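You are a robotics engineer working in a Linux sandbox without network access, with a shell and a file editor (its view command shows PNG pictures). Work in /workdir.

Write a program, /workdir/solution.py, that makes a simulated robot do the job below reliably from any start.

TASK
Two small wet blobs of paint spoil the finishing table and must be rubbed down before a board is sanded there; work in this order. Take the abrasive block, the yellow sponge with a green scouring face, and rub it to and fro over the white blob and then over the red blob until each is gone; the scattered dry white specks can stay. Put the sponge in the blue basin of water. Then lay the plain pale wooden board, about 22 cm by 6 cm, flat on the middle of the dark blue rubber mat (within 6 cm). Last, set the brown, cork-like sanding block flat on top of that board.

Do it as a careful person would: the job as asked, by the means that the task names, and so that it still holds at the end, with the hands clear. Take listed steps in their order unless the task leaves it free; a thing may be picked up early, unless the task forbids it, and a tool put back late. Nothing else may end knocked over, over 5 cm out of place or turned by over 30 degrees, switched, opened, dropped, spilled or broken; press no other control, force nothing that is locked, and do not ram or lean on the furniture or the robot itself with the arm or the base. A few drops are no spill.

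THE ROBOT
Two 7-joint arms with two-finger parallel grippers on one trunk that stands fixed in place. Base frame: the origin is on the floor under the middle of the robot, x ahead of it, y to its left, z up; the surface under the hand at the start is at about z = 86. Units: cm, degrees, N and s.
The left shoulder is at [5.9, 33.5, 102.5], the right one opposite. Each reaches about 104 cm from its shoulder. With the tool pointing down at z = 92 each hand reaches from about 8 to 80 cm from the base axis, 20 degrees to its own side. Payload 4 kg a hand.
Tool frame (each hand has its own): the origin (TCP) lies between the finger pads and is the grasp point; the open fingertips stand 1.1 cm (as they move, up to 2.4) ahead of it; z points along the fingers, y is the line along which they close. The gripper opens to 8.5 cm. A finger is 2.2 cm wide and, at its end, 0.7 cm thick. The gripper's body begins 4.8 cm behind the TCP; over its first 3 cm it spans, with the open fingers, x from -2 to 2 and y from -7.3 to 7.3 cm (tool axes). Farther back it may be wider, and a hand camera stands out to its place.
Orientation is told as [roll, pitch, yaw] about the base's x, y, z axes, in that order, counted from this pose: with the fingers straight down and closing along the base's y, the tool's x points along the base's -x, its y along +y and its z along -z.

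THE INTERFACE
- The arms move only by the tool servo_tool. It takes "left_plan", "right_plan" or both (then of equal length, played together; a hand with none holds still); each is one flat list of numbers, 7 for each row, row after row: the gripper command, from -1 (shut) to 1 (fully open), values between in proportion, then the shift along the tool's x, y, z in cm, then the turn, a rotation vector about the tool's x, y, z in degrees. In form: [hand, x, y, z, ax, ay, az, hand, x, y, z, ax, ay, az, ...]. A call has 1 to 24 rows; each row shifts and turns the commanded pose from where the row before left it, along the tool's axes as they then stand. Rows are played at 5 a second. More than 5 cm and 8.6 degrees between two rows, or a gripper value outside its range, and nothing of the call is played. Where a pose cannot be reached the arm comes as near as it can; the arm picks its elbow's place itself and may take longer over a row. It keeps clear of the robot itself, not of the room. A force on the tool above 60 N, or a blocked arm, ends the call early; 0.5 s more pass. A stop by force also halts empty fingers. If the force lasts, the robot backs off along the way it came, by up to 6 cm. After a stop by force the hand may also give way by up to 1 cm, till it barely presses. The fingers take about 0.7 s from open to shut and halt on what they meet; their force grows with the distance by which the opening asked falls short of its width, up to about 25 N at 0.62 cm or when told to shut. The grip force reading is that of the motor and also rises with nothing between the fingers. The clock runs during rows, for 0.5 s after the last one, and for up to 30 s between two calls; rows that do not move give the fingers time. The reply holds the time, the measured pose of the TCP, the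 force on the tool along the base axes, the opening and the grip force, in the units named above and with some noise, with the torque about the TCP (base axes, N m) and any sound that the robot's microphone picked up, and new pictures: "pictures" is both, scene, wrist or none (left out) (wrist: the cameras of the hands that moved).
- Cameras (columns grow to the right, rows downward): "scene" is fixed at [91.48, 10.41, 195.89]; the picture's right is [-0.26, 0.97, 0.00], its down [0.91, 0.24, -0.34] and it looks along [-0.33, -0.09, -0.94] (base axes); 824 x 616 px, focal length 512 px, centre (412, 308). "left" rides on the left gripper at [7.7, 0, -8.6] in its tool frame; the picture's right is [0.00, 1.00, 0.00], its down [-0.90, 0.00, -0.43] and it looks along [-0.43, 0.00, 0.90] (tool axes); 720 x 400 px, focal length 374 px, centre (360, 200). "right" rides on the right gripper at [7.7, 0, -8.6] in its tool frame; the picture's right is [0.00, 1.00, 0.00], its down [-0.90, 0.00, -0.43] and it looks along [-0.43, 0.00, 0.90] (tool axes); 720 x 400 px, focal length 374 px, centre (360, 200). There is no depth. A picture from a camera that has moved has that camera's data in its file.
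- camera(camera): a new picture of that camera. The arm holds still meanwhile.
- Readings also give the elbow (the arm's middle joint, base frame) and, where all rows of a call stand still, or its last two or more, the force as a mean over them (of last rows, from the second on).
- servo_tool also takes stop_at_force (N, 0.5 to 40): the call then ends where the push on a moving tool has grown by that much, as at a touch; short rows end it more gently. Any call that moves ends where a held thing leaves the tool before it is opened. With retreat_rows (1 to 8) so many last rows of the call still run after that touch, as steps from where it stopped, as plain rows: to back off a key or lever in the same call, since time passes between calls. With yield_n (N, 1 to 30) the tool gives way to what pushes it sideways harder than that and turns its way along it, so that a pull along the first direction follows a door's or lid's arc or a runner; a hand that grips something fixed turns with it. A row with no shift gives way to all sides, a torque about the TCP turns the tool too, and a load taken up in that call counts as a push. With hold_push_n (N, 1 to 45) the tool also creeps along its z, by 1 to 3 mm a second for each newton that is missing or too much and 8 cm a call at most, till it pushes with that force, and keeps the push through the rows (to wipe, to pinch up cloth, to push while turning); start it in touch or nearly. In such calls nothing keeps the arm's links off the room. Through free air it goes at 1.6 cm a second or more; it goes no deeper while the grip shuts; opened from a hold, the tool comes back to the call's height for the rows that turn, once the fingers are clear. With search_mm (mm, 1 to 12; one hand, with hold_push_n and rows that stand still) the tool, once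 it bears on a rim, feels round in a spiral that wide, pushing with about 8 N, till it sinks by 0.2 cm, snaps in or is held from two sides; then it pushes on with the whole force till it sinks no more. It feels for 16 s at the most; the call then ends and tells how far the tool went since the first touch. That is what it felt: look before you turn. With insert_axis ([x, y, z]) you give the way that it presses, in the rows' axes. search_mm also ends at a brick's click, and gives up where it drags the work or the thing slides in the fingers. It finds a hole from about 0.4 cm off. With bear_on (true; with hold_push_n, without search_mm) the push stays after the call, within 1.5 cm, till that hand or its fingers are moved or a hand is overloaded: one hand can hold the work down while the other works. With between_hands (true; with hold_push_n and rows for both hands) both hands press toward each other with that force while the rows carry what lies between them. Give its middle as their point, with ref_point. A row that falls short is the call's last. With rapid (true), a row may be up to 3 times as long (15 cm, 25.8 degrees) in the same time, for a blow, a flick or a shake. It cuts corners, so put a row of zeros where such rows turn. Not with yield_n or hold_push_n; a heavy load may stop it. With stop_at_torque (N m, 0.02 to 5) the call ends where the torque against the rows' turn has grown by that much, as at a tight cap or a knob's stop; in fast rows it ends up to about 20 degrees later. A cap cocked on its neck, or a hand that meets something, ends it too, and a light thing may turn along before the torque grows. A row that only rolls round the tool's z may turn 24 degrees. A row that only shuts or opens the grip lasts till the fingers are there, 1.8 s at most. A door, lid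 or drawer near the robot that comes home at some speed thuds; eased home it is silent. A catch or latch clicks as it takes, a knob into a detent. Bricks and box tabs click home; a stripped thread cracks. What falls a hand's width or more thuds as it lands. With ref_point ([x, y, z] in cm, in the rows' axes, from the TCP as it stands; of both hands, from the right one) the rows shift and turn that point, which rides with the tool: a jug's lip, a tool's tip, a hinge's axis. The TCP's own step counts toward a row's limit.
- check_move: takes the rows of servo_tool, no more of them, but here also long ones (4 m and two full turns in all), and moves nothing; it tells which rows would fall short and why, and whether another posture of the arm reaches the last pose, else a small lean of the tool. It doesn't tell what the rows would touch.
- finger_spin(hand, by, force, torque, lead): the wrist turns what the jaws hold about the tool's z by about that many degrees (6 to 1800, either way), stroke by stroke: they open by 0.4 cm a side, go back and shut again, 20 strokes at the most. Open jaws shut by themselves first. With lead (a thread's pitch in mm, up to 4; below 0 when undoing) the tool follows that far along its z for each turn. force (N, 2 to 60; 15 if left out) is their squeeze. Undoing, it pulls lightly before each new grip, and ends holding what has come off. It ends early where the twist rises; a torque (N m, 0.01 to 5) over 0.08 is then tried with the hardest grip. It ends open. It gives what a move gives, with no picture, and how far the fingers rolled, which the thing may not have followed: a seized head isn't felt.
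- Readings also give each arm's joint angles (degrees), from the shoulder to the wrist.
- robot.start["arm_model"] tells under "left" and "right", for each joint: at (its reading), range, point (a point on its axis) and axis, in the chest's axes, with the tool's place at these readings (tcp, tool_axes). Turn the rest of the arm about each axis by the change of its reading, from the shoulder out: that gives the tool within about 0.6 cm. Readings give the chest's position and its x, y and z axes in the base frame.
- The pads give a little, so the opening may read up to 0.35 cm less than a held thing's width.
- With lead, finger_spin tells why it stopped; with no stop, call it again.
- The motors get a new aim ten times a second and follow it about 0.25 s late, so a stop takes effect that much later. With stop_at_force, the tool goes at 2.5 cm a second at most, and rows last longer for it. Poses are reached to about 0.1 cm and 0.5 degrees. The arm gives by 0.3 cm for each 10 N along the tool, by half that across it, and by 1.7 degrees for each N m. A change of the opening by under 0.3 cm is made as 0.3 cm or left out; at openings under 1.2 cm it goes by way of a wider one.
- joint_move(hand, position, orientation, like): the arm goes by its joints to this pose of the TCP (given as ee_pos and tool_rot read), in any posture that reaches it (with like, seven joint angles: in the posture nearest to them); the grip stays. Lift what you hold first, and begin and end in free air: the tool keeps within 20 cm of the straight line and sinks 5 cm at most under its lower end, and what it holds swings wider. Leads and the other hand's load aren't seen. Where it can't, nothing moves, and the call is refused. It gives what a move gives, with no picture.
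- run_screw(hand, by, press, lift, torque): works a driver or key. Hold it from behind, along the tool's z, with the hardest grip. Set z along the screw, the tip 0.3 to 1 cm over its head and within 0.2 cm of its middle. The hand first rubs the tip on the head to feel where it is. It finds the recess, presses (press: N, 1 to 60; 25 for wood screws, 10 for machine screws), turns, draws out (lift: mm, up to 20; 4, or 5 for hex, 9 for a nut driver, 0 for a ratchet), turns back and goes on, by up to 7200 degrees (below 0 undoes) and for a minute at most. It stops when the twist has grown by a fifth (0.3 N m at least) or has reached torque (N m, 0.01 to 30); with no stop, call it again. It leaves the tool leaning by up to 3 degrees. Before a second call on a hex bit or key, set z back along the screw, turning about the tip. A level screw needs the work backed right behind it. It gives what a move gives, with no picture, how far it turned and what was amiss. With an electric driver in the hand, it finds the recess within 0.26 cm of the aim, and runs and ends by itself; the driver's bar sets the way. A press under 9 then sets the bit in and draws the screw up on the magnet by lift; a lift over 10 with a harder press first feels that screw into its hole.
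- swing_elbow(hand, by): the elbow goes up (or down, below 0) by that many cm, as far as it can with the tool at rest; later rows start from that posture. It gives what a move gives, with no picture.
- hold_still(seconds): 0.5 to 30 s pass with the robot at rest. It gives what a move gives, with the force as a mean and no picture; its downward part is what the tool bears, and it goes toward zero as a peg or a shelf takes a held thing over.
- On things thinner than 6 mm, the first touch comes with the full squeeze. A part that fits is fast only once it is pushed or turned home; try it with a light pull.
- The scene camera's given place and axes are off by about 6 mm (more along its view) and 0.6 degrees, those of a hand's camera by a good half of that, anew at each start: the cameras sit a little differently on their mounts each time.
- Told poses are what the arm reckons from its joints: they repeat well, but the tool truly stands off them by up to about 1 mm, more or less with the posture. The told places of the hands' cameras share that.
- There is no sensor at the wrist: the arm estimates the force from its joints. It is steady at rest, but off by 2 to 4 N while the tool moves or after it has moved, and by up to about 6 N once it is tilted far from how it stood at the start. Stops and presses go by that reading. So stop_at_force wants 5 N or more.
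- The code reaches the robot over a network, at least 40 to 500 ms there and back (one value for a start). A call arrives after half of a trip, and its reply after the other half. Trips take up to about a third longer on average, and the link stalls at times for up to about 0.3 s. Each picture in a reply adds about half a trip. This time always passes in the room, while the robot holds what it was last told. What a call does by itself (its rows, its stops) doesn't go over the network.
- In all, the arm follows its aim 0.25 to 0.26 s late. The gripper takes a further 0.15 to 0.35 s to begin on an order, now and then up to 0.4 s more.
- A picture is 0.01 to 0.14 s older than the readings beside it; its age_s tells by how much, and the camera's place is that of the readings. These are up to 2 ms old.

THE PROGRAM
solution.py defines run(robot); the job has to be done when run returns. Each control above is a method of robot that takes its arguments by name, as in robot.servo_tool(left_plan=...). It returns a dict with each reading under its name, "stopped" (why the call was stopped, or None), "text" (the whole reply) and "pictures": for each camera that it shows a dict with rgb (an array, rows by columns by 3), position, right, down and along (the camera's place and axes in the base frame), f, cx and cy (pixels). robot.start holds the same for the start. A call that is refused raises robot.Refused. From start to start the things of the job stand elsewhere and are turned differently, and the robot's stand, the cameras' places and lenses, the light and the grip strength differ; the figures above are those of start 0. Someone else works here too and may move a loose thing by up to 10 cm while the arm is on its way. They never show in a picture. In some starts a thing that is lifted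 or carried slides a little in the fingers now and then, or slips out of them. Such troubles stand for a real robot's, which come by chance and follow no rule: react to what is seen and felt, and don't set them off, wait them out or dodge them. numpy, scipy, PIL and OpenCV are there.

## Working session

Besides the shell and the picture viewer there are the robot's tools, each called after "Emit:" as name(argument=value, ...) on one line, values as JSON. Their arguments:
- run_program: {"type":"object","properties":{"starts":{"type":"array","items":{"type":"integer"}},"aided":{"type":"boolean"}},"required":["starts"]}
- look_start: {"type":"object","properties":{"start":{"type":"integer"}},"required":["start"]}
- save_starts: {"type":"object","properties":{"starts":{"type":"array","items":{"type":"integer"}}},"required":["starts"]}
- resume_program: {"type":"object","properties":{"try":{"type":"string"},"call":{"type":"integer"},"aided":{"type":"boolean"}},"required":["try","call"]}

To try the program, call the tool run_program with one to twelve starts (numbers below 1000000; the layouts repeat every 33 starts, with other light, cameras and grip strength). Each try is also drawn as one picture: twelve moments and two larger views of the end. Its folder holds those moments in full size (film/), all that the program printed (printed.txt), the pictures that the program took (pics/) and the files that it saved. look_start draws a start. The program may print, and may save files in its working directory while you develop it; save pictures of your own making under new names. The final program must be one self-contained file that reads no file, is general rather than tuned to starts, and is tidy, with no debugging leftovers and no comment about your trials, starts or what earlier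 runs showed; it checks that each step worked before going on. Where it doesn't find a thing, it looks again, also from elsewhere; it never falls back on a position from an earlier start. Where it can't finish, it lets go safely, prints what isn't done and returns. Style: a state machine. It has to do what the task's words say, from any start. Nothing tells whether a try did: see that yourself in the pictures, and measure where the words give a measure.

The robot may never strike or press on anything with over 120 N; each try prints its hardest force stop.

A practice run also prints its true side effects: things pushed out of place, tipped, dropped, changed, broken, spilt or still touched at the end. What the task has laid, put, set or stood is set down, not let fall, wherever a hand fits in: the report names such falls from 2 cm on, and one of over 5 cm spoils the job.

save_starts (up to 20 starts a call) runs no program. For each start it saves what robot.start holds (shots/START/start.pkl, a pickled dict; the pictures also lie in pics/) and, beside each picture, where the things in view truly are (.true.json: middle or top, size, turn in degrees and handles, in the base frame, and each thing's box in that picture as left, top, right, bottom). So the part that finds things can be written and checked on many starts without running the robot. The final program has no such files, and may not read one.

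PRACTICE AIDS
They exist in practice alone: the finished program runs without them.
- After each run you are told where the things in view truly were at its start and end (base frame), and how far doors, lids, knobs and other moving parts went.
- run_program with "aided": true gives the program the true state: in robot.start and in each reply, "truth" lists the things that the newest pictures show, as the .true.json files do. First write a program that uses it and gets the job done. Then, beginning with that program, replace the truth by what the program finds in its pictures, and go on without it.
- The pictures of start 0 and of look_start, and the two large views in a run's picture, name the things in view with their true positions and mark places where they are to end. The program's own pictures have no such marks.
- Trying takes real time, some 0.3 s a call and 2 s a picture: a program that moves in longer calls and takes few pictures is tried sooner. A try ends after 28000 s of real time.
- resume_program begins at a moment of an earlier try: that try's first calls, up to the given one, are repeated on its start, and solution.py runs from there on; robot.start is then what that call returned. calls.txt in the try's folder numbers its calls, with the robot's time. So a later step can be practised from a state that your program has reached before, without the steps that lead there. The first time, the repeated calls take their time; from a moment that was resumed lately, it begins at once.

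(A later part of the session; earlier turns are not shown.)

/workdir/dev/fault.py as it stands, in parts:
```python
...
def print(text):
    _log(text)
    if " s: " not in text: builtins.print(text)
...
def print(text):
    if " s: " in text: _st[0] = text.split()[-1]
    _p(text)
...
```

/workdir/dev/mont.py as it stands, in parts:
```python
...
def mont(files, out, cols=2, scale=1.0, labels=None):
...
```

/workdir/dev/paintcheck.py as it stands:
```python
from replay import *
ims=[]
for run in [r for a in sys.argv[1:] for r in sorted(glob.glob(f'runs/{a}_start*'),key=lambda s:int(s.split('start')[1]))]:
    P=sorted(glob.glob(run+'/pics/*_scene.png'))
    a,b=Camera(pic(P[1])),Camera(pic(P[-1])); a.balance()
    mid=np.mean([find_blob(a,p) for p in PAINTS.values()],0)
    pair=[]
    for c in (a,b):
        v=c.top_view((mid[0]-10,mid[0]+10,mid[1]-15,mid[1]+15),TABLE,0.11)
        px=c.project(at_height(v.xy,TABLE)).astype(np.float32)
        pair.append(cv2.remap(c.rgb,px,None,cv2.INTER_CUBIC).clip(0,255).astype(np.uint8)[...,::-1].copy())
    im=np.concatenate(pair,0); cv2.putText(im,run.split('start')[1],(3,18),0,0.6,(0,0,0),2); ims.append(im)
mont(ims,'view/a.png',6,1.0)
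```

View /workdir/view/a.png

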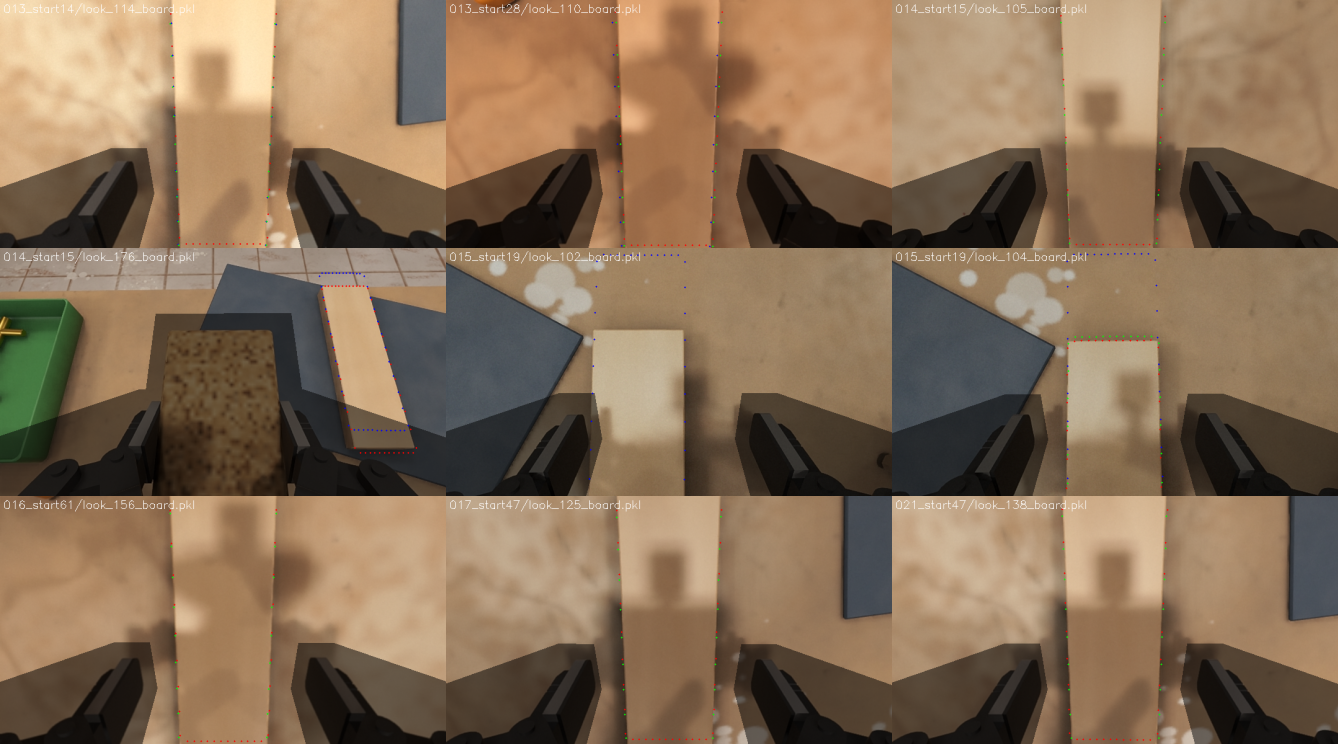

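```bash
cd /workdir && sed -i 's/; a.balance()/; a.tone=a.guess_tone(); a.balance()/' dev/paintcheck.py && python3 dev/paintcheck.py 031
```

```text
(no output)
```

View /workdir/view/a.png

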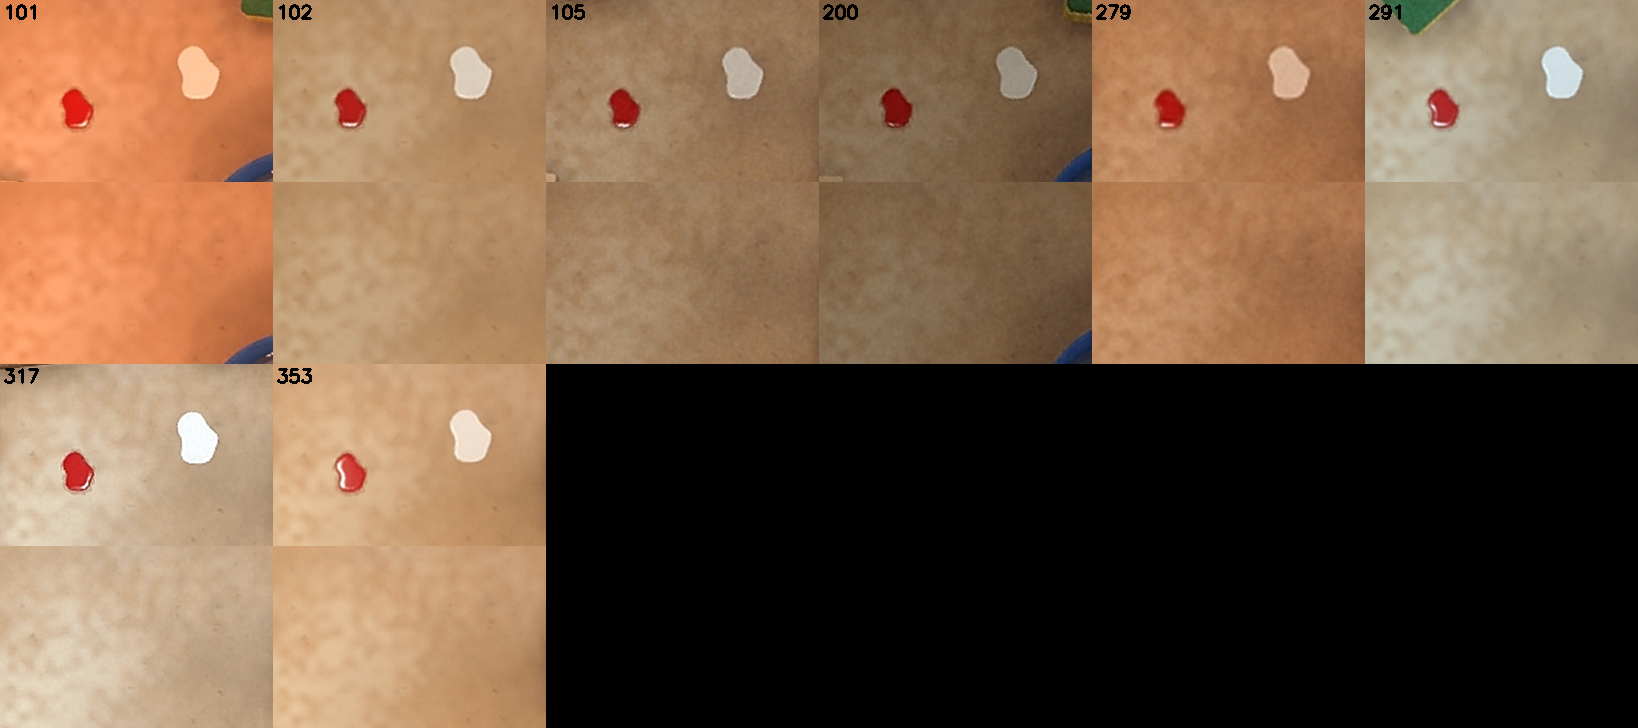

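```bash
cd /workdir && python3 - <<'E'
import ast,re,collections
s=open('solution.py').read(); t=ast.parse(s)
names=collections.Counter(re.findall(r'[A-Za-z_]\w*',s))
for n in ast.walk(t):
    if isinstance(n,(ast.FunctionDef,ast.ClassDef)) and names[n.name]<2: print('unused def',n.name)
    if isinstance(n,ast.FunctionDef):
        st={x.id for x in ast.walk(n) if isinstance(x,ast.Name) and isinstance(x.ctx,ast.Store)}|{a.arg for a in n.args.args}
        ld={x.id for x in ast.walk(n) if isinstance(x,ast.Name) and isinstance(x.ctx,ast.Load)}
        if st-ld-{'_','self'}: print('unused local',n.name,st-ld-{'_','self'})
for n in t.body:
    if isinstance(n,ast.Assign):
        for x in ast.walk(n.targets[0]):
            if isinstance(x,ast.Name) and names[x.id]<2: print('unused const',x.id)
print([l for l in s.splitlines() if '#' in l])
print(re.findall(r'.*(?:open\(|pickle|truth|debug|trial|start \d).*',s))
E
md5sum solution.py; cp solution.py dev/final_candidate_031.py
```

```text
unused local rub {'paint'}
['# ---------------------------------------------------------------- seeing', '        # Warm colours clip in red first; what is cut off there is judged from the lack of blue.', '# Each look gives two images: how much a point is like the thing, and a measure that drops', "# by about one across the thing's outline.", '# `sure` is the quality of fit from which a find counts wherever it lies.', '# ---------------------------------------------------------------- planning', '# ---------------------------------------------------------------- moving', '# ---------------------------------------------------------------- the job', '# Ends of the strokes, along and across the sponge: a middle lane and one on either side.', '    # ---- finding things', '    # ---- planning',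 '    # ---- taking and setting down', '    # ---- rubbing', '    # ---- states']
[]
511821e6f609c29475741caa13b2631c  solution.py
```

Emit:
run_program(starts=[1000,1001,1002,1003,1004,1005,1006,1007,1008,1009,1010,1011])

```text
start 1000: the program ran to its end; ended at 375 s after 144 calls; force stops 0; side effects: none; picture: runs/032_start1000/film.png
truly, at the start (base frame, cm): grout sponge middle [44.1, 21.8, 87.6]; water basin middle [65.2, 23.2, 90.0], turned -4.0 degrees; maple offcut middle [54.9, -25.2, 86.9], turned 85.0 degrees; sanding mat middle [84.2, -7.3, 86.2], turned -173.0 degrees; sanding block middle [27.7, 1.1, 87.5], turned 137.0 degrees; tack cloth middle [31.8, 34.6, 86.3], its own corners [[39.0, 43.6, 86.4], [23.4, 41.9, 86.3], [24.8, 26.2, 86.3], [40.4, 27.9, 86.4]], 100% lying open; caulking gun trigger middle [37.5, -35.4, 87.8], turned to -0.0 degrees (shut 0.0, open 20.0)
truly, at the end (base frame, cm): grout sponge middle [65.3, 23.2, 88.0]; water basin middle [65.2, 23.2, 90.0], turned -4.0 degrees; maple offcut middle [84.9, -7.6, 87.3], turned 25.0 degrees; sanding mat middle [84.2, -7.3, 86.2], turned -173.0 degrees; sanding block middle [84.9, -7.2, 89.8], turned 25.0 degrees; caulking gun middle [36.3, -41.3, 88.1], turned 10.0 degrees; caulking gun trigger middle [37.5, -35.4, 87.8], turned to -0.0 degrees (shut 0.0, open 20.0); tack cloth middle [31.8, 34.6, 86.3], its own corners [[39.0, 43.6, 86.4], [23.4, 41.9, 86.3], [24.8, 26.2, 86.3], [40.4, 27.9, 86.4]], 100% lying open; nozzle cap middle [34.9, -64.9, 88.8], turned 10.0 degrees
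truly, parts that move: caulking gun trigger turns from 0 (shut) to 20 (open) degrees: -0 at the start, -0 to -0 on the way, -0 at the end; plinth frame turns from -1 (shut) to 1 (open) degrees: -1 at the start, -1 to -1 on the way, -1 at the end
0 s: find_blobs
26 s: take_sponge
58 s: rub_white
144 s: rub_red
233 s: dunk_sponge
254 s: check_sponge
258 s: take_board
296 s: lay_board
312 s: check_board
317 s: take_block
350 s: set_block
369 s: check_block
The job is done.

start 1001: the program ran to its end; ended at 368 s after 152 calls; force stops 0; side effects: none; picture: runs/032_start1001/film.png
truly, at the start (base frame, cm): grout sponge middle [32.6, 1.7, 87.6]; water basin middle [56.2, 20.7, 90.0], turned -1.0 degrees; maple offcut middle [52.0, -27.0, 86.9], turned 180.0 degrees; sanding mat middle [86.5, -20.2, 86.2], turned -55.0 degrees; sanding block middle [30.9, -17.0, 87.5], turned -59.0 degrees; tack cloth middle [31.8, 24.6, 86.3], its own corners [[39.0, 33.6, 86.4], [23.4, 31.9, 86.3], [24.8, 16.2, 86.3], [40.4, 17.9, 86.4]], 100% lying open; caulking gun trigger middle [37.5, -45.4, 87.8], turned to -0.0 degrees (shut 0.0, open 20.0); caulking gun middle [36.3, -51.3, 88.1], turned 10.0 degrees
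truly, at the end (base frame, cm): grout sponge middle [56.5, 20.9, 88.0]; water basin middle [56.2, 20.7, 90.0], turned -1.0 degrees; maple offcut middle [86.5, -20.0, 87.3], turned -165.0 degrees; sanding mat middle [86.5, -20.2, 86.2], turned -55.0 degrees; sanding block middle [86.5, -19.5, 89.8], turned -165.0 degrees; caulking gun trigger middle [37.5, -45.4, 87.8], turned to -0.0 degrees (shut 0.0, open 20.0); caulking gun middle [36.3, -51.3, 88.1], turned 10.0 degrees; tack cloth middle [31.8, 24.6, 86.3], its own corners [[39.0, 33.6, 86.4], [23.4, 31.9, 86.3], [24.8, 16.2, 86.3], [40.4, 17.9, 86.4]], 100% lying open
truly, parts that move: caulking gun trigger turns from 0 (shut) to 20 (open) degrees: -0 at the start, -0 to -0 on the way, -0 at the end; plinth frame turns from -1 (shut) to 1 (open) degrees: -1 at the start, -1 to -1 on the way, -1 at the end; spray bottle trigger turns from 0 (shut) to 20 (open) degrees: -0 at the start, -0 to -0 on the way, -0 at the end
0 s: find_blobs
27 s: take_sponge
56 s: rub_white
133 s: rub_red
212 s: dunk_sponge
230 s: check_sponge
236 s: take_board
266 s: lay_board
280 s: check_board
284 s: take_block
  trouble: the sanding block has been moved
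308 s: take_block
343 s: set_block
364 s: check_block
The job is done.

start 1002: the program ran to its end; ended at 437 s after 161 calls; force stops 0; side effects: none; picture: runs/032_start1002/film.png
truly, at the start (base frame, cm): grout sponge middle [35.7, 12.1, 87.6]; water basin middle [63.3, 28.6, 90.0], turned -76.0 degrees; maple offcut middle [52.0, -22.0, 86.9], turned 180.0 degrees; sanding mat middle [85.1, -26.4, 86.2], turned 98.0 degrees; sanding block middle [26.6, -10.2, 87.5], turned 32.0 degrees; tack cloth middle [31.8, 29.6, 86.3], its own corners [[39.0, 38.6, 86.4], [23.4, 36.9, 86.3], [24.8, 21.2, 86.3], [40.4, 22.9, 86.4]], 100% lying open; caulking gun trigger middle [37.5, -40.4, 87.8], turned to -0.0 degrees (shut 0.0, open 20.0)
truly, at the end (base frame, cm): grout sponge middle [61.6, 29.3, 88.0]; water basin middle [63.3, 28.6, 90.0], turned -76.0 degrees; maple offcut middle [85.8, -27.4, 87.3], turned 150.0 degrees; sanding mat middle [85.1, -26.4, 86.2], turned 98.0 degrees; sanding block middle [85.2, -28.2, 89.8], turned -31.0 degrees; caulking gun middle [36.3, -46.3, 88.1], turned 10.0 degrees; caulking gun trigger middle [37.5, -40.4, 87.8], turned to -0.0 degrees (shut 0.0, open 20.0); tack cloth middle [31.8, 29.6, 86.3], its own corners [[39.0, 38.6, 86.4], [23.4, 36.9, 86.3], [24.8, 21.2, 86.3], [40.4, 22.9, 86.4]], 100% lying open; nozzle cap middle [34.9, -69.9, 88.8], turned 10.0 degrees
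truly, parts that move: caulking gun trigger turns from 0 (shut) to 20 (open) degrees: -0 at the start, -0 to -0 on the way, -0 at the end; plinth frame turns from -1 (shut) to 1 (open) degrees: -1 at the start, -1 to -1 on the way, -1 at the end; spray bottle trigger turns from 0 (shut) to 20 (open) degrees: -0 at the start, -0 to -0 on the way, -0 at the end
0 s: find_blobs
27 s: take_sponge
62 s: rub_white
147 s: rub_red
231 s: dunk_sponge
255 s: check_sponge
260 s: take_board
303 s: lay_board
318 s: check_board
325 s: take_block
359 s: stop_over
373 s: check_board
379 s: take_block
412 s: set_block
430 s: check_block
The job is done.

start 1003: the program ran to its end; ended at 466 s after 197 calls; force stops 0; side effects: none; picture: runs/032_start1003/film.png
truly, at the start (base frame, cm): grout sponge middle [37.7, -4.4, 87.6]; water basin middle [66.6, 24.9, 90.0], turned -102.0 degrees; maple offcut middle [57.0, -27.0, 86.9], turned 180.0 degrees; sanding mat middle [82.5, -9.5, 86.2], turned 1.0 degrees; sanding block middle [35.4, -21.0, 87.5], turned 3.0 degrees; tack cloth middle [36.8, 24.6, 86.3], its own corners [[44.0, 33.5, 86.4], [28.4, 31.8, 86.3], [29.8, 16.2, 86.3], [45.4, 17.9, 86.4]], 100% lying open; caulking gun trigger middle [42.5, -45.4, 87.8], turned to -0.0 degrees (shut 0.0, open 20.0)
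truly, at the end (base frame, cm): grout sponge middle [66.3, 25.3, 88.0]; water basin middle [66.6, 24.9, 90.0], turned -102.0 degrees; maple offcut middle [82.6, -9.4, 87.3], turned -165.0 degrees; sanding mat middle [82.5, -9.5, 86.2], turned 1.0 degrees; sanding block middle [83.2, -9.5, 89.8], turned 15.0 degrees; caulking gun middle [41.3, -51.3, 88.1], turned 10.0 degrees; caulking gun trigger middle [42.5, -45.4, 87.8], turned to -0.0 degrees (shut 0.0, open 20.0); tack cloth middle [36.8, 24.6, 86.3], its own corners [[44.0, 33.5, 86.4], [28.4, 31.8, 86.3], [29.8, 16.2, 86.3], [45.4, 17.9, 86.4]], 100% lying open
truly, parts that move: caulking gun trigger turns from 0 (shut) to 20 (open) degrees: -0 at the start, -0 to -0 on the way, -0 at the end; plinth frame turns from -1 (shut) to 1 (open) degrees: -1 at the start, -1 to -1 on the way, -1 at the end
0 s: find_blobs
27 s: take_sponge
59 s: rub_white
215 s: rub_red
292 s: dunk_sponge
315 s: check_sponge
320 s: take_board
353 s: lay_board
366 s: check_board
371 s: take_block
401 s: stop_over
412 s: check_board
416 s: take_block
445 s: set_block
461 s: check_block
The job is done.

start 1004: the program ran to its end; ended at 519 s after 180 calls; force stops 0; side effects: none; picture: runs/032_start1004/film.png
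truly, at the start (base frame, cm): grout sponge middle [36.6, 5.4, 87.6]; water basin middle [61.3, 28.0, 90.0], turned 154.0 degrees; maple offcut middle [71.4, -30.9, 86.9], turned -102.0 degrees; sanding mat middle [98.3, -12.1, 86.2], turned -95.0 degrees; sanding block middle [34.6, -13.0, 87.5], turned -136.0 degrees; tack cloth middle [36.8, 29.6, 86.3], its own corners [[44.0, 38.5, 86.4], [28.4, 36.8, 86.3], [29.8, 21.2, 86.3], [45.4, 22.9, 86.4]], 100% lying open; caulking gun trigger middle [42.5, -40.4, 87.8], turned to -0.0 degrees (shut 0.0, open 20.0); caulking gun middle [41.3, -46.3, 88.1], turned 10.0 degrees
truly, at the end (base frame, cm): grout sponge middle [62.3, 29.3, 88.0]; water basin middle [61.3, 28.0, 90.0], turned 154.0 degrees; maple offcut middle [98.2, -12.0, 87.3], turned -147.0 degrees; sanding mat middle [98.3, -12.1, 86.2], turned -95.0 degrees; sanding block middle [98.7, -11.9, 89.8], turned -147.0 degrees; caulking gun middle [41.3, -46.3, 88.1], turned 10.0 degrees; caulking gun trigger middle [42.5, -40.4, 87.8], turned to -0.0 degrees (shut 0.0, open 20.0); tack cloth middle [36.8, 29.6, 86.3], its own corners [[44.0, 38.5, 86.4], [28.4, 36.8, 86.3], [29.8, 21.2, 86.3], [45.4, 22.9, 86.4]], 100% lying open; nozzle cap middle [39.9, -69.9, 88.8], turned 10.0 degrees
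truly, parts that move: caulking gun trigger turns from 0 (shut) to 20 (open) degrees: -0 at the start, -0 to -0 on the way, -0 at the end; plinth frame turns from -1 (shut) to 1 (open) degrees: -1 at the start, -1 to -1 on the way, -1 at the end
0 s: find_blobs
29 s: take_sponge
64 s: rub_white
147 s: rub_red
236 s: dunk_sponge
259 s: check_sponge
265 s: take_board
310 s: stop_over
323 s: check_board
328 s: take_board
370 s: lay_board
389 s: check_board
396 s: take_block
430 s: stop_over
444 s: check_board
450 s: take_block
488 s: set_block
505 s: check_block
The job is done.

start 1005: the program ran to its end; ended at 508 s after 198 calls; force stops 0; side effects: none; picture: runs/032_start1005/film.png
truly, at the start (base frame, cm): grout sponge middle [29.4, 13.9, 87.6]; water basin middle [61.2, 25.8, 90.0], turned 180.0 degrees; maple offcut middle [57.0, -22.0, 86.9], turned -180.0 degrees; sanding mat middle [96.9, -25.1, 86.2], turned 72.0 degrees; sanding block middle [34.7, 0.0, 87.5], turned 32.0 degrees; tack cloth middle [36.8, 29.7, 86.3], its own corners [[44.0, 38.6, 86.4], [28.3, 36.9, 86.3], [29.8, 21.2, 86.3], [45.4, 22.9, 86.4]], 100% lying open; caulking gun trigger middle [42.5, -40.4, 87.8], turned to -0.0 degrees (shut 0.0, open 20.0); caulking gun middle [41.3, -46.2, 88.1], turned 10.0 degrees
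truly, at the end (base frame, cm): grout sponge middle [61.7, 26.7, 88.0]; water basin middle [61.2, 25.8, 90.0], turned 180.0 degrees; maple offcut middle [96.8, -24.5, 87.3], turned -165.0 degrees; sanding mat middle [96.9, -25.1, 86.2], turned 72.0 degrees; sanding block middle [97.0, -24.2, 89.8], turned 16.0 degrees; caulking gun middle [41.3, -46.2, 88.1], turned 10.0 degrees; caulking gun trigger middle [42.5, -40.4, 87.8], turned to -0.0 degrees (shut 0.0, open 20.0); tack cloth middle [36.8, 29.7, 86.3], its own corners [[44.0, 38.6, 86.4], [28.3, 36.9, 86.3], [29.8, 21.2, 86.3], [45.4, 22.9, 86.4]], 100% lying open; nozzle cap middle [39.9, -69.9, 88.8], turned 10.0 degrees
truly, parts that move: caulking gun trigger turns from 0 (shut) to 20 (open) degrees: -0 at the start, -0 to -0 on the way, -0 at the end; plinth frame turns from -1 (shut) to 1 (open) degrees: -1 at the start, -1 to -1 on the way, -1 at the end; leveling leg screw turns from -432 (shut) to 432 (open) degrees: -360 at the start, -360 to -360 on the way, -360 at the end
0 s: find_blobs
28 s: take_sponge
58 s: rub_white
135 s: rub_red
225 s: dunk_sponge
243 s: check_sponge
249 s: take_board
287 s: stop_over
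297 s: check_board
302 s: take_board
  trouble: the board is not to be seen where it was
331 s: take_board
372 s: lay_board
385 s: check_board
391 s: take_block
423 s: stop_over
436 s: check_board
442 s: take_block
476 s: set_block
494 s: check_block
The job is done.

start 1006: the program ran to its end; ended at 444 s after 163 calls; force stops 0; side effects: none; picture: runs/032_start1006/film.png
truly, at the start (base frame, cm): grout sponge middle [28.6, 13.6, 87.6]; water basin middle [62.5, 23.0, 90.0], turned 180.0 degrees; maple offcut middle [52.0, -22.0, 86.9], turned 180.0 degrees; sanding mat middle [89.2, -4.3, 86.2], turned 6.0 degrees; sanding block middle [26.4, -14.5, 87.5], turned 153.0 degrees; caulking gun trigger middle [37.5, -40.4, 87.8], turned to -0.0 degrees (shut 0.0, open 20.0); tack cloth middle [31.8, 29.6, 86.3], its own corners [[39.0, 38.6, 86.4], [23.4, 36.9, 86.3], [24.8, 21.2, 86.3], [40.4, 22.9, 86.4]], 100% lying open; caulking gun middle [36.3, -46.3, 88.1], turned 10.0 degrees
truly, at the end (base frame, cm): grout sponge middle [63.6, 22.9, 88.0]; water basin middle [62.5, 23.0, 90.0], turned 180.0 degrees; maple offcut middle [89.0, -3.9, 87.3], turned 165.0 degrees; sanding mat middle [89.2, -4.3, 86.2], turned 6.0 degrees; sanding block middle [90.0, -3.8, 89.8], turned 165.0 degrees; caulking gun middle [36.3, -46.3, 88.1], turned 10.0 degrees; caulking gun trigger middle [37.5, -40.4, 87.8], turned to -0.0 degrees (shut 0.0, open 20.0); tack cloth middle [31.8, 29.6, 86.3], its own corners [[39.0, 38.6, 86.4], [23.4, 36.9, 86.3], [24.8, 21.2, 86.3], [40.4, 22.9, 86.4]], 100% lying open; nozzle cap middle [34.9, -69.9, 88.8], turned 10.0 degrees
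truly, parts that move: caulking gun trigger turns from 0 (shut) to 20 (open) degrees: -0 at the start, -0 to -0 on the way, -0 at the end; plinth frame turns from -1 (shut) to 1 (open) degrees: -1 at the start, -1 to -1 on the way, -1 at the end
0 s: find_blobs
28 s: take_sponge
62 s: rub_white
147 s: rub_red
233 s: dunk_sponge
253 s: check_sponge
258 s: take_board
304 s: lay_board
321 s: check_board
328 s: take_block
363 s: stop_over
376 s: check_board
382 s: take_block
418 s: set_block
437 s: check_block
The job is done.

start 1007: the program ran to its end; ended at 387 s after 146 calls; force stops 0; side effects: none; picture: runs/032_start1007/film.png
truly, at the start (base frame, cm): grout sponge middle [39.2, 0.6, 87.6]; water basin middle [70.5, 27.6, 90.0], turned 87.0 degrees; maple offcut middle [61.6, -30.6, 86.9], turned -107.0 degrees; sanding mat middle [91.8, -6.0, 86.2], turned -90.0 degrees; sanding block middle [47.9, 20.6, 87.5], turned 14.0 degrees; tack cloth middle [36.8, 34.6, 86.3], its own corners [[44.0, 43.5, 86.4], [28.4, 41.8, 86.3], [29.8, 26.2, 86.3], [45.4, 27.9, 86.4]], 100% lying open; caulking gun trigger middle [42.5, -35.4, 87.8], turned to -0.0 degrees (shut 0.0, open 20.0); caulking gun middle [41.3, -41.3, 88.1], turned 10.0 degrees
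truly, at the end (base frame, cm): grout sponge middle [70.9, 27.6, 88.0]; water basin middle [70.5, 27.6, 90.0], turned 87.0 degrees; maple offcut middle [91.6, -6.2, 87.3], turned -167.0 degrees; sanding mat middle [91.8, -6.0, 86.2], turned -90.0 degrees; sanding block middle [91.8, -6.4, 89.8], turned 13.0 degrees; caulking gun middle [41.3, -41.3, 88.1], turned 10.0 degrees; caulking gun trigger middle [42.5, -35.4, 87.8], turned to -0.0 degrees (shut 0.0, open 20.0); tack cloth middle [36.8, 34.6, 86.3], its own corners [[44.0, 43.5, 86.4], [28.4, 41.8, 86.3], [29.8, 26.2, 86.3], [45.4, 27.9, 86.4]], 100% lying open; nozzle cap middle [39.9, -64.9, 88.8], turned 10.0 degrees
truly, parts that move: caulking gun trigger turns from 0 (shut) to 20 (open) degrees: -0 at the start, -0 to -0 on the way, -0 at the end; plinth frame turns from -1 (shut) to 1 (open) degrees: -1 at the start, -1 to -1 on the way, -1 at the end; spray bottle trigger turns from 0 (shut) to 20 (open) degrees: -0 at the start, -0 to -0 on the way, -0 at the end
0 s: find_blobs
28 s: take_sponge
64 s: rub_white
149 s: rub_red
236 s: dunk_sponge
258 s: check_sponge
267 s: take_board
304 s: lay_board
319 s: check_board
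325 s: take_block
359 s: set_block
381 s: check_block
The job is done.

start 1008: the program ran to its end; ended at 359 s after 148 calls; force stops 0; side effects: none; picture: runs/032_start1008/film.png
truly, at the start (base frame, cm): grout sponge middle [28.5, 18.7, 87.6]; water basin middle [64.7, 30.7, 90.0], turned 177.0 degrees; maple offcut middle [52.0, -17.0, 86.9], turned -180.0 degrees; sanding mat middle [81.2, -13.9, 86.2], turned 102.0 degrees; sanding block middle [33.4, -1.6, 87.5], turned -61.0 degrees; caulking gun trigger middle [37.5, -35.4, 87.8], turned to -0.0 degrees (shut 0.0, open 20.0); tack cloth middle [31.8, 34.7, 86.3], its own corners [[39.0, 43.6, 86.4], [23.3, 41.9, 86.3], [24.8, 26.2, 86.3], [40.4, 27.9, 86.4]], 100% lying open; caulking gun middle [36.3, -41.2, 88.1], turned 10.0 degrees
truly, at the end (base frame, cm): grout sponge middle [64.1, 31.0, 88.0]; water basin middle [64.7, 30.7, 90.0], turned 177.0 degrees; maple offcut middle [81.3, -13.6, 87.3], turned -150.0 degrees; sanding mat middle [81.2, -13.9, 86.2], turned 102.0 degrees; sanding block middle [81.0, -13.5, 89.8], turned -150.0 degrees; caulking gun middle [36.3, -41.2, 88.1], turned 10.0 degrees; caulking gun trigger middle [37.5, -35.4, 87.8], turned to -0.0 degrees (shut 0.0, open 20.0); tack cloth middle [31.8, 34.7, 86.3], its own corners [[39.0, 43.6, 86.4], [23.3, 41.9, 86.3], [24.8, 26.2, 86.3], [40.4, 27.9, 86.4]], 100% lying open; nozzle cap middle [34.9, -64.9, 88.8], turned 10.0 degrees
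truly, parts that move: caulking gun trigger turns from 0 (shut) to 20 (open) degrees: -0 at the start, -0 to -0 on the way, -0 at the end; plinth frame turns from -1 (shut) to 1 (open) degrees: -1 at the start, -1 to -1 on the way, -1 at the end; spray bottle trigger turns from 0 (shut) to 20 (open) degrees: -0 at the start, -0 to -0 on the way, -0 at the end
0 s: find_blobs
29 s: take_sponge
60 s: rub_white
141 s: rub_red
228 s: dunk_sponge
246 s: check_sponge
251 s: take_board
286 s: lay_board
300 s: check_board
305 s: take_block
337 s: set_block
354 s: check_block
The job is done.

start 1009: the program ran to its end; ended at 414 s after 151 calls; force stops 0; side effects: none; picture: runs/032_start1009/film.png
truly, at the start (base frame, cm): grout sponge middle [36.5, 8.3, 87.6]; water basin middle [60.7, 20.8, 90.0], turned -83.0 degrees; maple offcut middle [58.2, -41.4, 86.9], turned 116.0 degrees; sanding mat middle [88.2, -33.0, 86.2], turned -2.0 degrees; sanding block middle [25.5, -16.6, 87.5], turned 127.0 degrees; tack cloth middle [31.8, 24.6, 86.3], its own corners [[39.0, 33.6, 86.4], [23.4, 31.9, 86.3], [24.8, 16.2, 86.3], [40.4, 17.9, 86.4]], 100% lying open; caulking gun trigger middle [37.5, -45.4, 87.8], turned to -0.0 degrees (shut 0.0, open 20.0)
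truly, at the end (base frame, cm): grout sponge middle [60.9, 21.3, 88.0]; water basin middle [60.7, 20.8, 90.0], turned -83.0 degrees; maple offcut middle [88.6, -33.5, 87.3], turned 175.0 degrees; sanding mat middle [88.2, -33.0, 86.2], turned -2.0 degrees; sanding block middle [88.5, -32.7, 89.8], turned -5.0 degrees; caulking gun trigger middle [37.5, -45.4, 87.8], turned to -0.0 degrees (shut 0.0, open 20.0); caulking gun middle [36.3, -51.3, 88.1], turned 10.0 degrees; tack cloth middle [31.8, 24.6, 86.3], its own corners [[39.0, 33.6, 86.4], [23.4, 31.9, 86.3], [24.8, 16.2, 86.3], [40.4, 17.9, 86.4]], 100% lying open
truly, parts that move: caulking gun trigger turns from 0 (shut) to 20 (open) degrees: -0 at the start, -0 to -0 on the way, -0 at the end; plinth frame turns from -1 (shut) to 1 (open) degrees: -1 at the start, -1 to -1 on the way, -1 at the end
0 s: find_blobs
27 s: take_sponge
63 s: rub_white
157 s: rub_red
256 s: dunk_sponge
279 s: check_sponge
284 s: take_board
326 s: lay_board
342 s: check_board
348 s: take_block
384 s: set_block
408 s: check_block
The job is done.

start 1010: the program ran to its end; ended at 368 s after 142 calls; force stops 0; side effects: none; picture: runs/032_start1010/film.png
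truly, at the start (base frame, cm): grout sponge middle [32.9, 11.3, 87.6]; water basin middle [55.6, 26.5, 90.0], turned 113.0 degrees; maple offcut middle [52.0, -22.0, 86.9], turned 180.0 degrees; sanding mat middle [90.9, -14.1, 86.2], turned 106.0 degrees; sanding block middle [35.2, -13.1, 87.5], turned 98.0 degrees; tack cloth middle [31.8, 29.6, 86.3], its own corners [[39.0, 38.6, 86.4], [23.4, 36.9, 86.3], [24.8, 21.2, 86.3], [40.4, 22.9, 86.4]], 100% lying open; caulking gun trigger middle [37.5, -40.4, 87.8], turned to -0.0 degrees (shut 0.0, open 20.0); caulking gun middle [36.3, -46.3, 88.1], turned 10.0 degrees
truly, at the end (base frame, cm): grout sponge middle [55.5, 26.8, 88.0]; water basin middle [55.6, 26.5, 90.0], turned 113.0 degrees; maple offcut middle [91.6, -15.0, 87.3], turned -150.0 degrees; sanding mat middle [90.9, -14.1, 86.2], turned 106.0 degrees; sanding block middle [92.6, -15.6, 89.8], turned 29.0 degrees; caulking gun middle [36.3, -46.3, 88.1], turned 10.0 degrees; caulking gun trigger middle [37.5, -40.4, 87.8], turned to -0.0 degrees (shut 0.0, open 20.0); tack cloth middle [31.8, 29.6, 86.3], its own corners [[39.0, 38.6, 86.4], [23.4, 36.9, 86.3], [24.8, 21.2, 86.3], [40.4, 22.9, 86.4]], 100% lying open; nozzle cap middle [34.9, -69.9, 88.8], turned 10.0 degrees
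truly, parts that move: caulking gun trigger turns from 0 (shut) to 20 (open) degrees: -0 at the start, -0 to -0 on the way, -0 at the end; plinth frame turns from -1 (shut) to 1 (open) degrees: -1 at the start, -1 to -1 on the way, -1 at the end
0 s: find_blobs
26 s: take_sponge
58 s: rub_white
138 s: rub_red
222 s: dunk_sponge
242 s: check_sponge
247 s: take_board
284 s: lay_board
299 s: check_board
311 s: take_block
344 s: set_block
362 s: check_block
The job is done.

start 1011: the program ran to its end; ended at 353 s after 143 calls; force stops 0; side effects: none; picture: runs/032_start1011/film.png
truly, at the start (base frame, cm): grout sponge middle [43.8, -15.6, 87.6]; water basin middle [62.3, 20.0, 90.0], turned 169.0 degrees; maple offcut middle [57.0, -27.0, 86.9], turned 180.0 degrees; sanding mat middle [84.3, -7.2, 86.2], turned -1.0 degrees; sanding block middle [30.9, -13.6, 87.5], turned -56.0 degrees; tack cloth middle [36.8, 24.6, 86.3], its own corners [[44.0, 33.5, 86.4], [28.4, 31.8, 86.3], [29.8, 16.2, 86.3], [45.4, 17.9, 86.4]], 100% lying open; caulking gun trigger middle [42.5, -45.4, 87.8], turned to -0.0 degrees (shut 0.0, open 20.0)
truly, at the end (base frame, cm): grout sponge middle [62.5, 21.5, 88.0]; water basin middle [62.3, 20.0, 90.0], turned 169.0 degrees; maple offcut middle [84.4, -7.7, 87.3], turned -150.0 degrees; sanding mat middle [84.3, -7.2, 86.2], turned -1.0 degrees; sanding block middle [84.6, -7.9, 89.8], turned -150.0 degrees; caulking gun middle [41.3, -51.3, 88.1], turned 10.0 degrees; caulking gun trigger middle [42.5, -45.4, 87.8], turned to -0.0 degrees (shut 0.0, open 20.0); tack cloth middle [36.8, 24.6, 86.3], its own corners [[44.0, 33.5, 86.4], [28.4, 31.8, 86.3], [29.8, 16.2, 86.3], [45.4, 17.9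, 86.4]], 100% lying open
truly, parts that move: caulking gun trigger turns from 0 (shut) to 20 (open) degrees: -0 at the start, -0 to -0 on the way, -0 at the end; plinth frame turns from -1 (shut) to 1 (open) degrees: -1 at the start, -1 to -1 on the way, -1 at the end
0 s: find_blobs
28 s: take_sponge
61 s: rub_white
138 s: rub_red
219 s: dunk_sponge
239 s: check_sponge
245 s: take_board
278 s: lay_board
293 s: check_board
298 s: take_block
331 s: set_block
348 s: check_block
The job is done.
```

```bash
cd /workdir && python3 dev/paintcheck.py 032 && cp view/a.png view/b.png && ls runs/032_start1003/pics | grep png | tr '\n' ' '; echo; ls runs/032_start1005/pics | grep png | tr '\n' ' '; sed -n 15,75p runs/032_start1003/calls.txt | cut -c1-150
```

```text
000_left.png 000_right.png 000_scene.png 006_scene.png 011_right.png 015_scene.png 020_left.png 022_left.png 030_scene.png 050_left.png 068_left.png 083_left.png 098_left.png 112_left.png 113_scene.png 129_left.png 149_left.png 150_scene.png 154_left.png 165_scene.png 166_scene.png 169_right.png 172_right.png 178_scene.png 181_scene.png 188_scene.png 189_scene.png 192_right.png 194_right.png 210_scene.png 211_scene.png 214_right.png 216_right.png 223_scene.png 226_right.png 234_scene.png 
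000_left.png 000_right.png 000_scene.png 007_scene.png 012_right.png 015_scene.png 020_left.png 022_left.png 030_scene.png 050_left.png 067_left.png 068_scene.png 092_left.png 115_left.png 116_scene.png 119_left.png 130_scene.png 131_scene.png 135_right.png 137_right.png 152_scene.png 153_scene.png 157_right.png 159_right.png 160_scene.png 164_scene.png 168_right.png 170_right.png 176_scene.png 179_scene.png 186_scene.png 187_scene.png 190_right.png 192_right.png 208_scene.png 209_scene.png 212_right.png 215_right.png 221_scene.png 224_right.png 233_scene.png 15 49.9 s camera
16 50.8 s servo_tool
17 54.0 s servo_tool
18 54.8 s servo_tool
19 57.1 s servo_tool
20 58.7 s servo_tool
21 58.8 s camera
22 61.6 s servo_tool
23 62.4 s servo_tool
24 63.4 s servo_tool
25 64.5 s hold_still
26 66.3 s servo_tool
27 67.5 s hold_still
28 72.9 s servo_tool
29 78.3 s servo_tool
30 83.8 s servo_tool
31 89.1 s servo_tool
32 93.3 s servo_tool
33 94.5 s servo_tool
34 96.9 s servo_tool
35 97.0 s camera
36 99.5 s servo_tool
37 100.5 s servo_tool
38 101.7 s hold_still
39 103.5 s servo_tool
40 104.7 s hold_still
41 105.5 s servo_tool
42 106.7 s hold_still
43 112.0 s servo_tool
44 117.5 s servo_tool
45 122.9 s servo_tool
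46 124.2 s servo_tool
47 125.4 s servo_tool
48 127.8 s servo_tool
49 127.9 s camera
50 130.4 s servo_tool
51 131.4 s servo_tool
52 132.6 s hold_still
53 134.4 s servo_tool
54 135.6 s hold_still
55 141.0 s servo_tool
56 146.4 s servo_tool
57 151.8 s servo_tool
58 153.2 s servo_tool
59 154.4 s servo_tool
60 156.8 s servo_tool
61 156.8 s camera
62 159.3 s servo_tool
63 160.3 s servo_tool
64 161.5 s hold_still
65 163.3 s servo_tool
66 164.5 s hold_still
67 169.9 s servo_tool
68 175.3 s servo_tool
69 180.7 s servo_tool
70 182.1 s servo_tool
71 183.3 s servo_tool
72 185.7 s servo_tool
73 185.8 s camera
74 188.2 s servo_tool
75 189.2 s servo_tool
```

View /workdir/view/b.png

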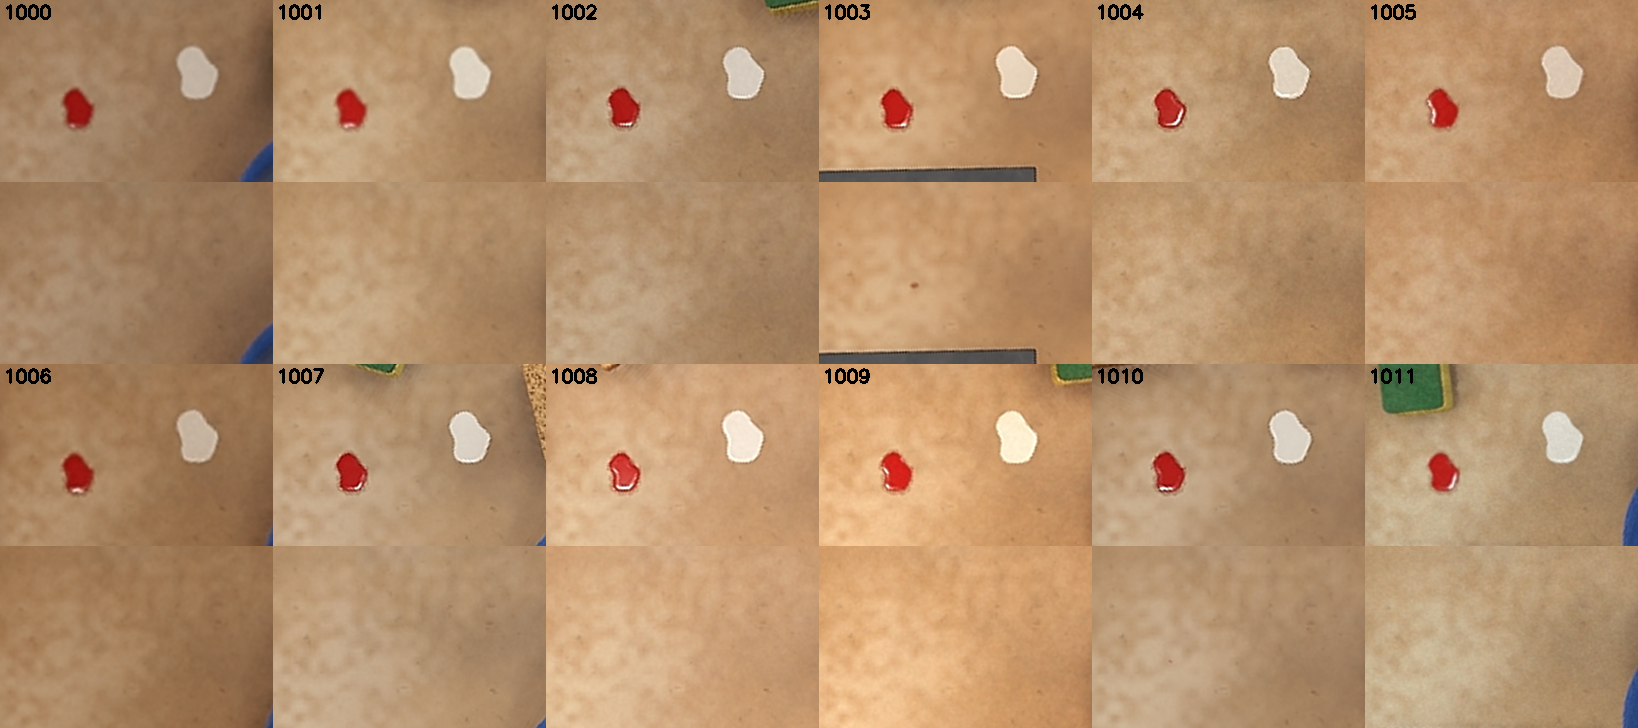

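```bash
cd /workdir && python3 - <<'E'
import sys; sys.path.insert(0,'dev')
from replay import *
ims=[]
for n in '011_right 050_left 068_left 083_left 098_left 112_left 129_left 149_left'.split():
    im=cv2.imread(f'runs/032_start1003/pics/{n}.png'); cv2.putText(im,n,(5,20),0,0.6,(255,255,255),1); ims.append(im)
mont(ims,'view/a.png',2,1.0)
E
```

```text
(no output)
```

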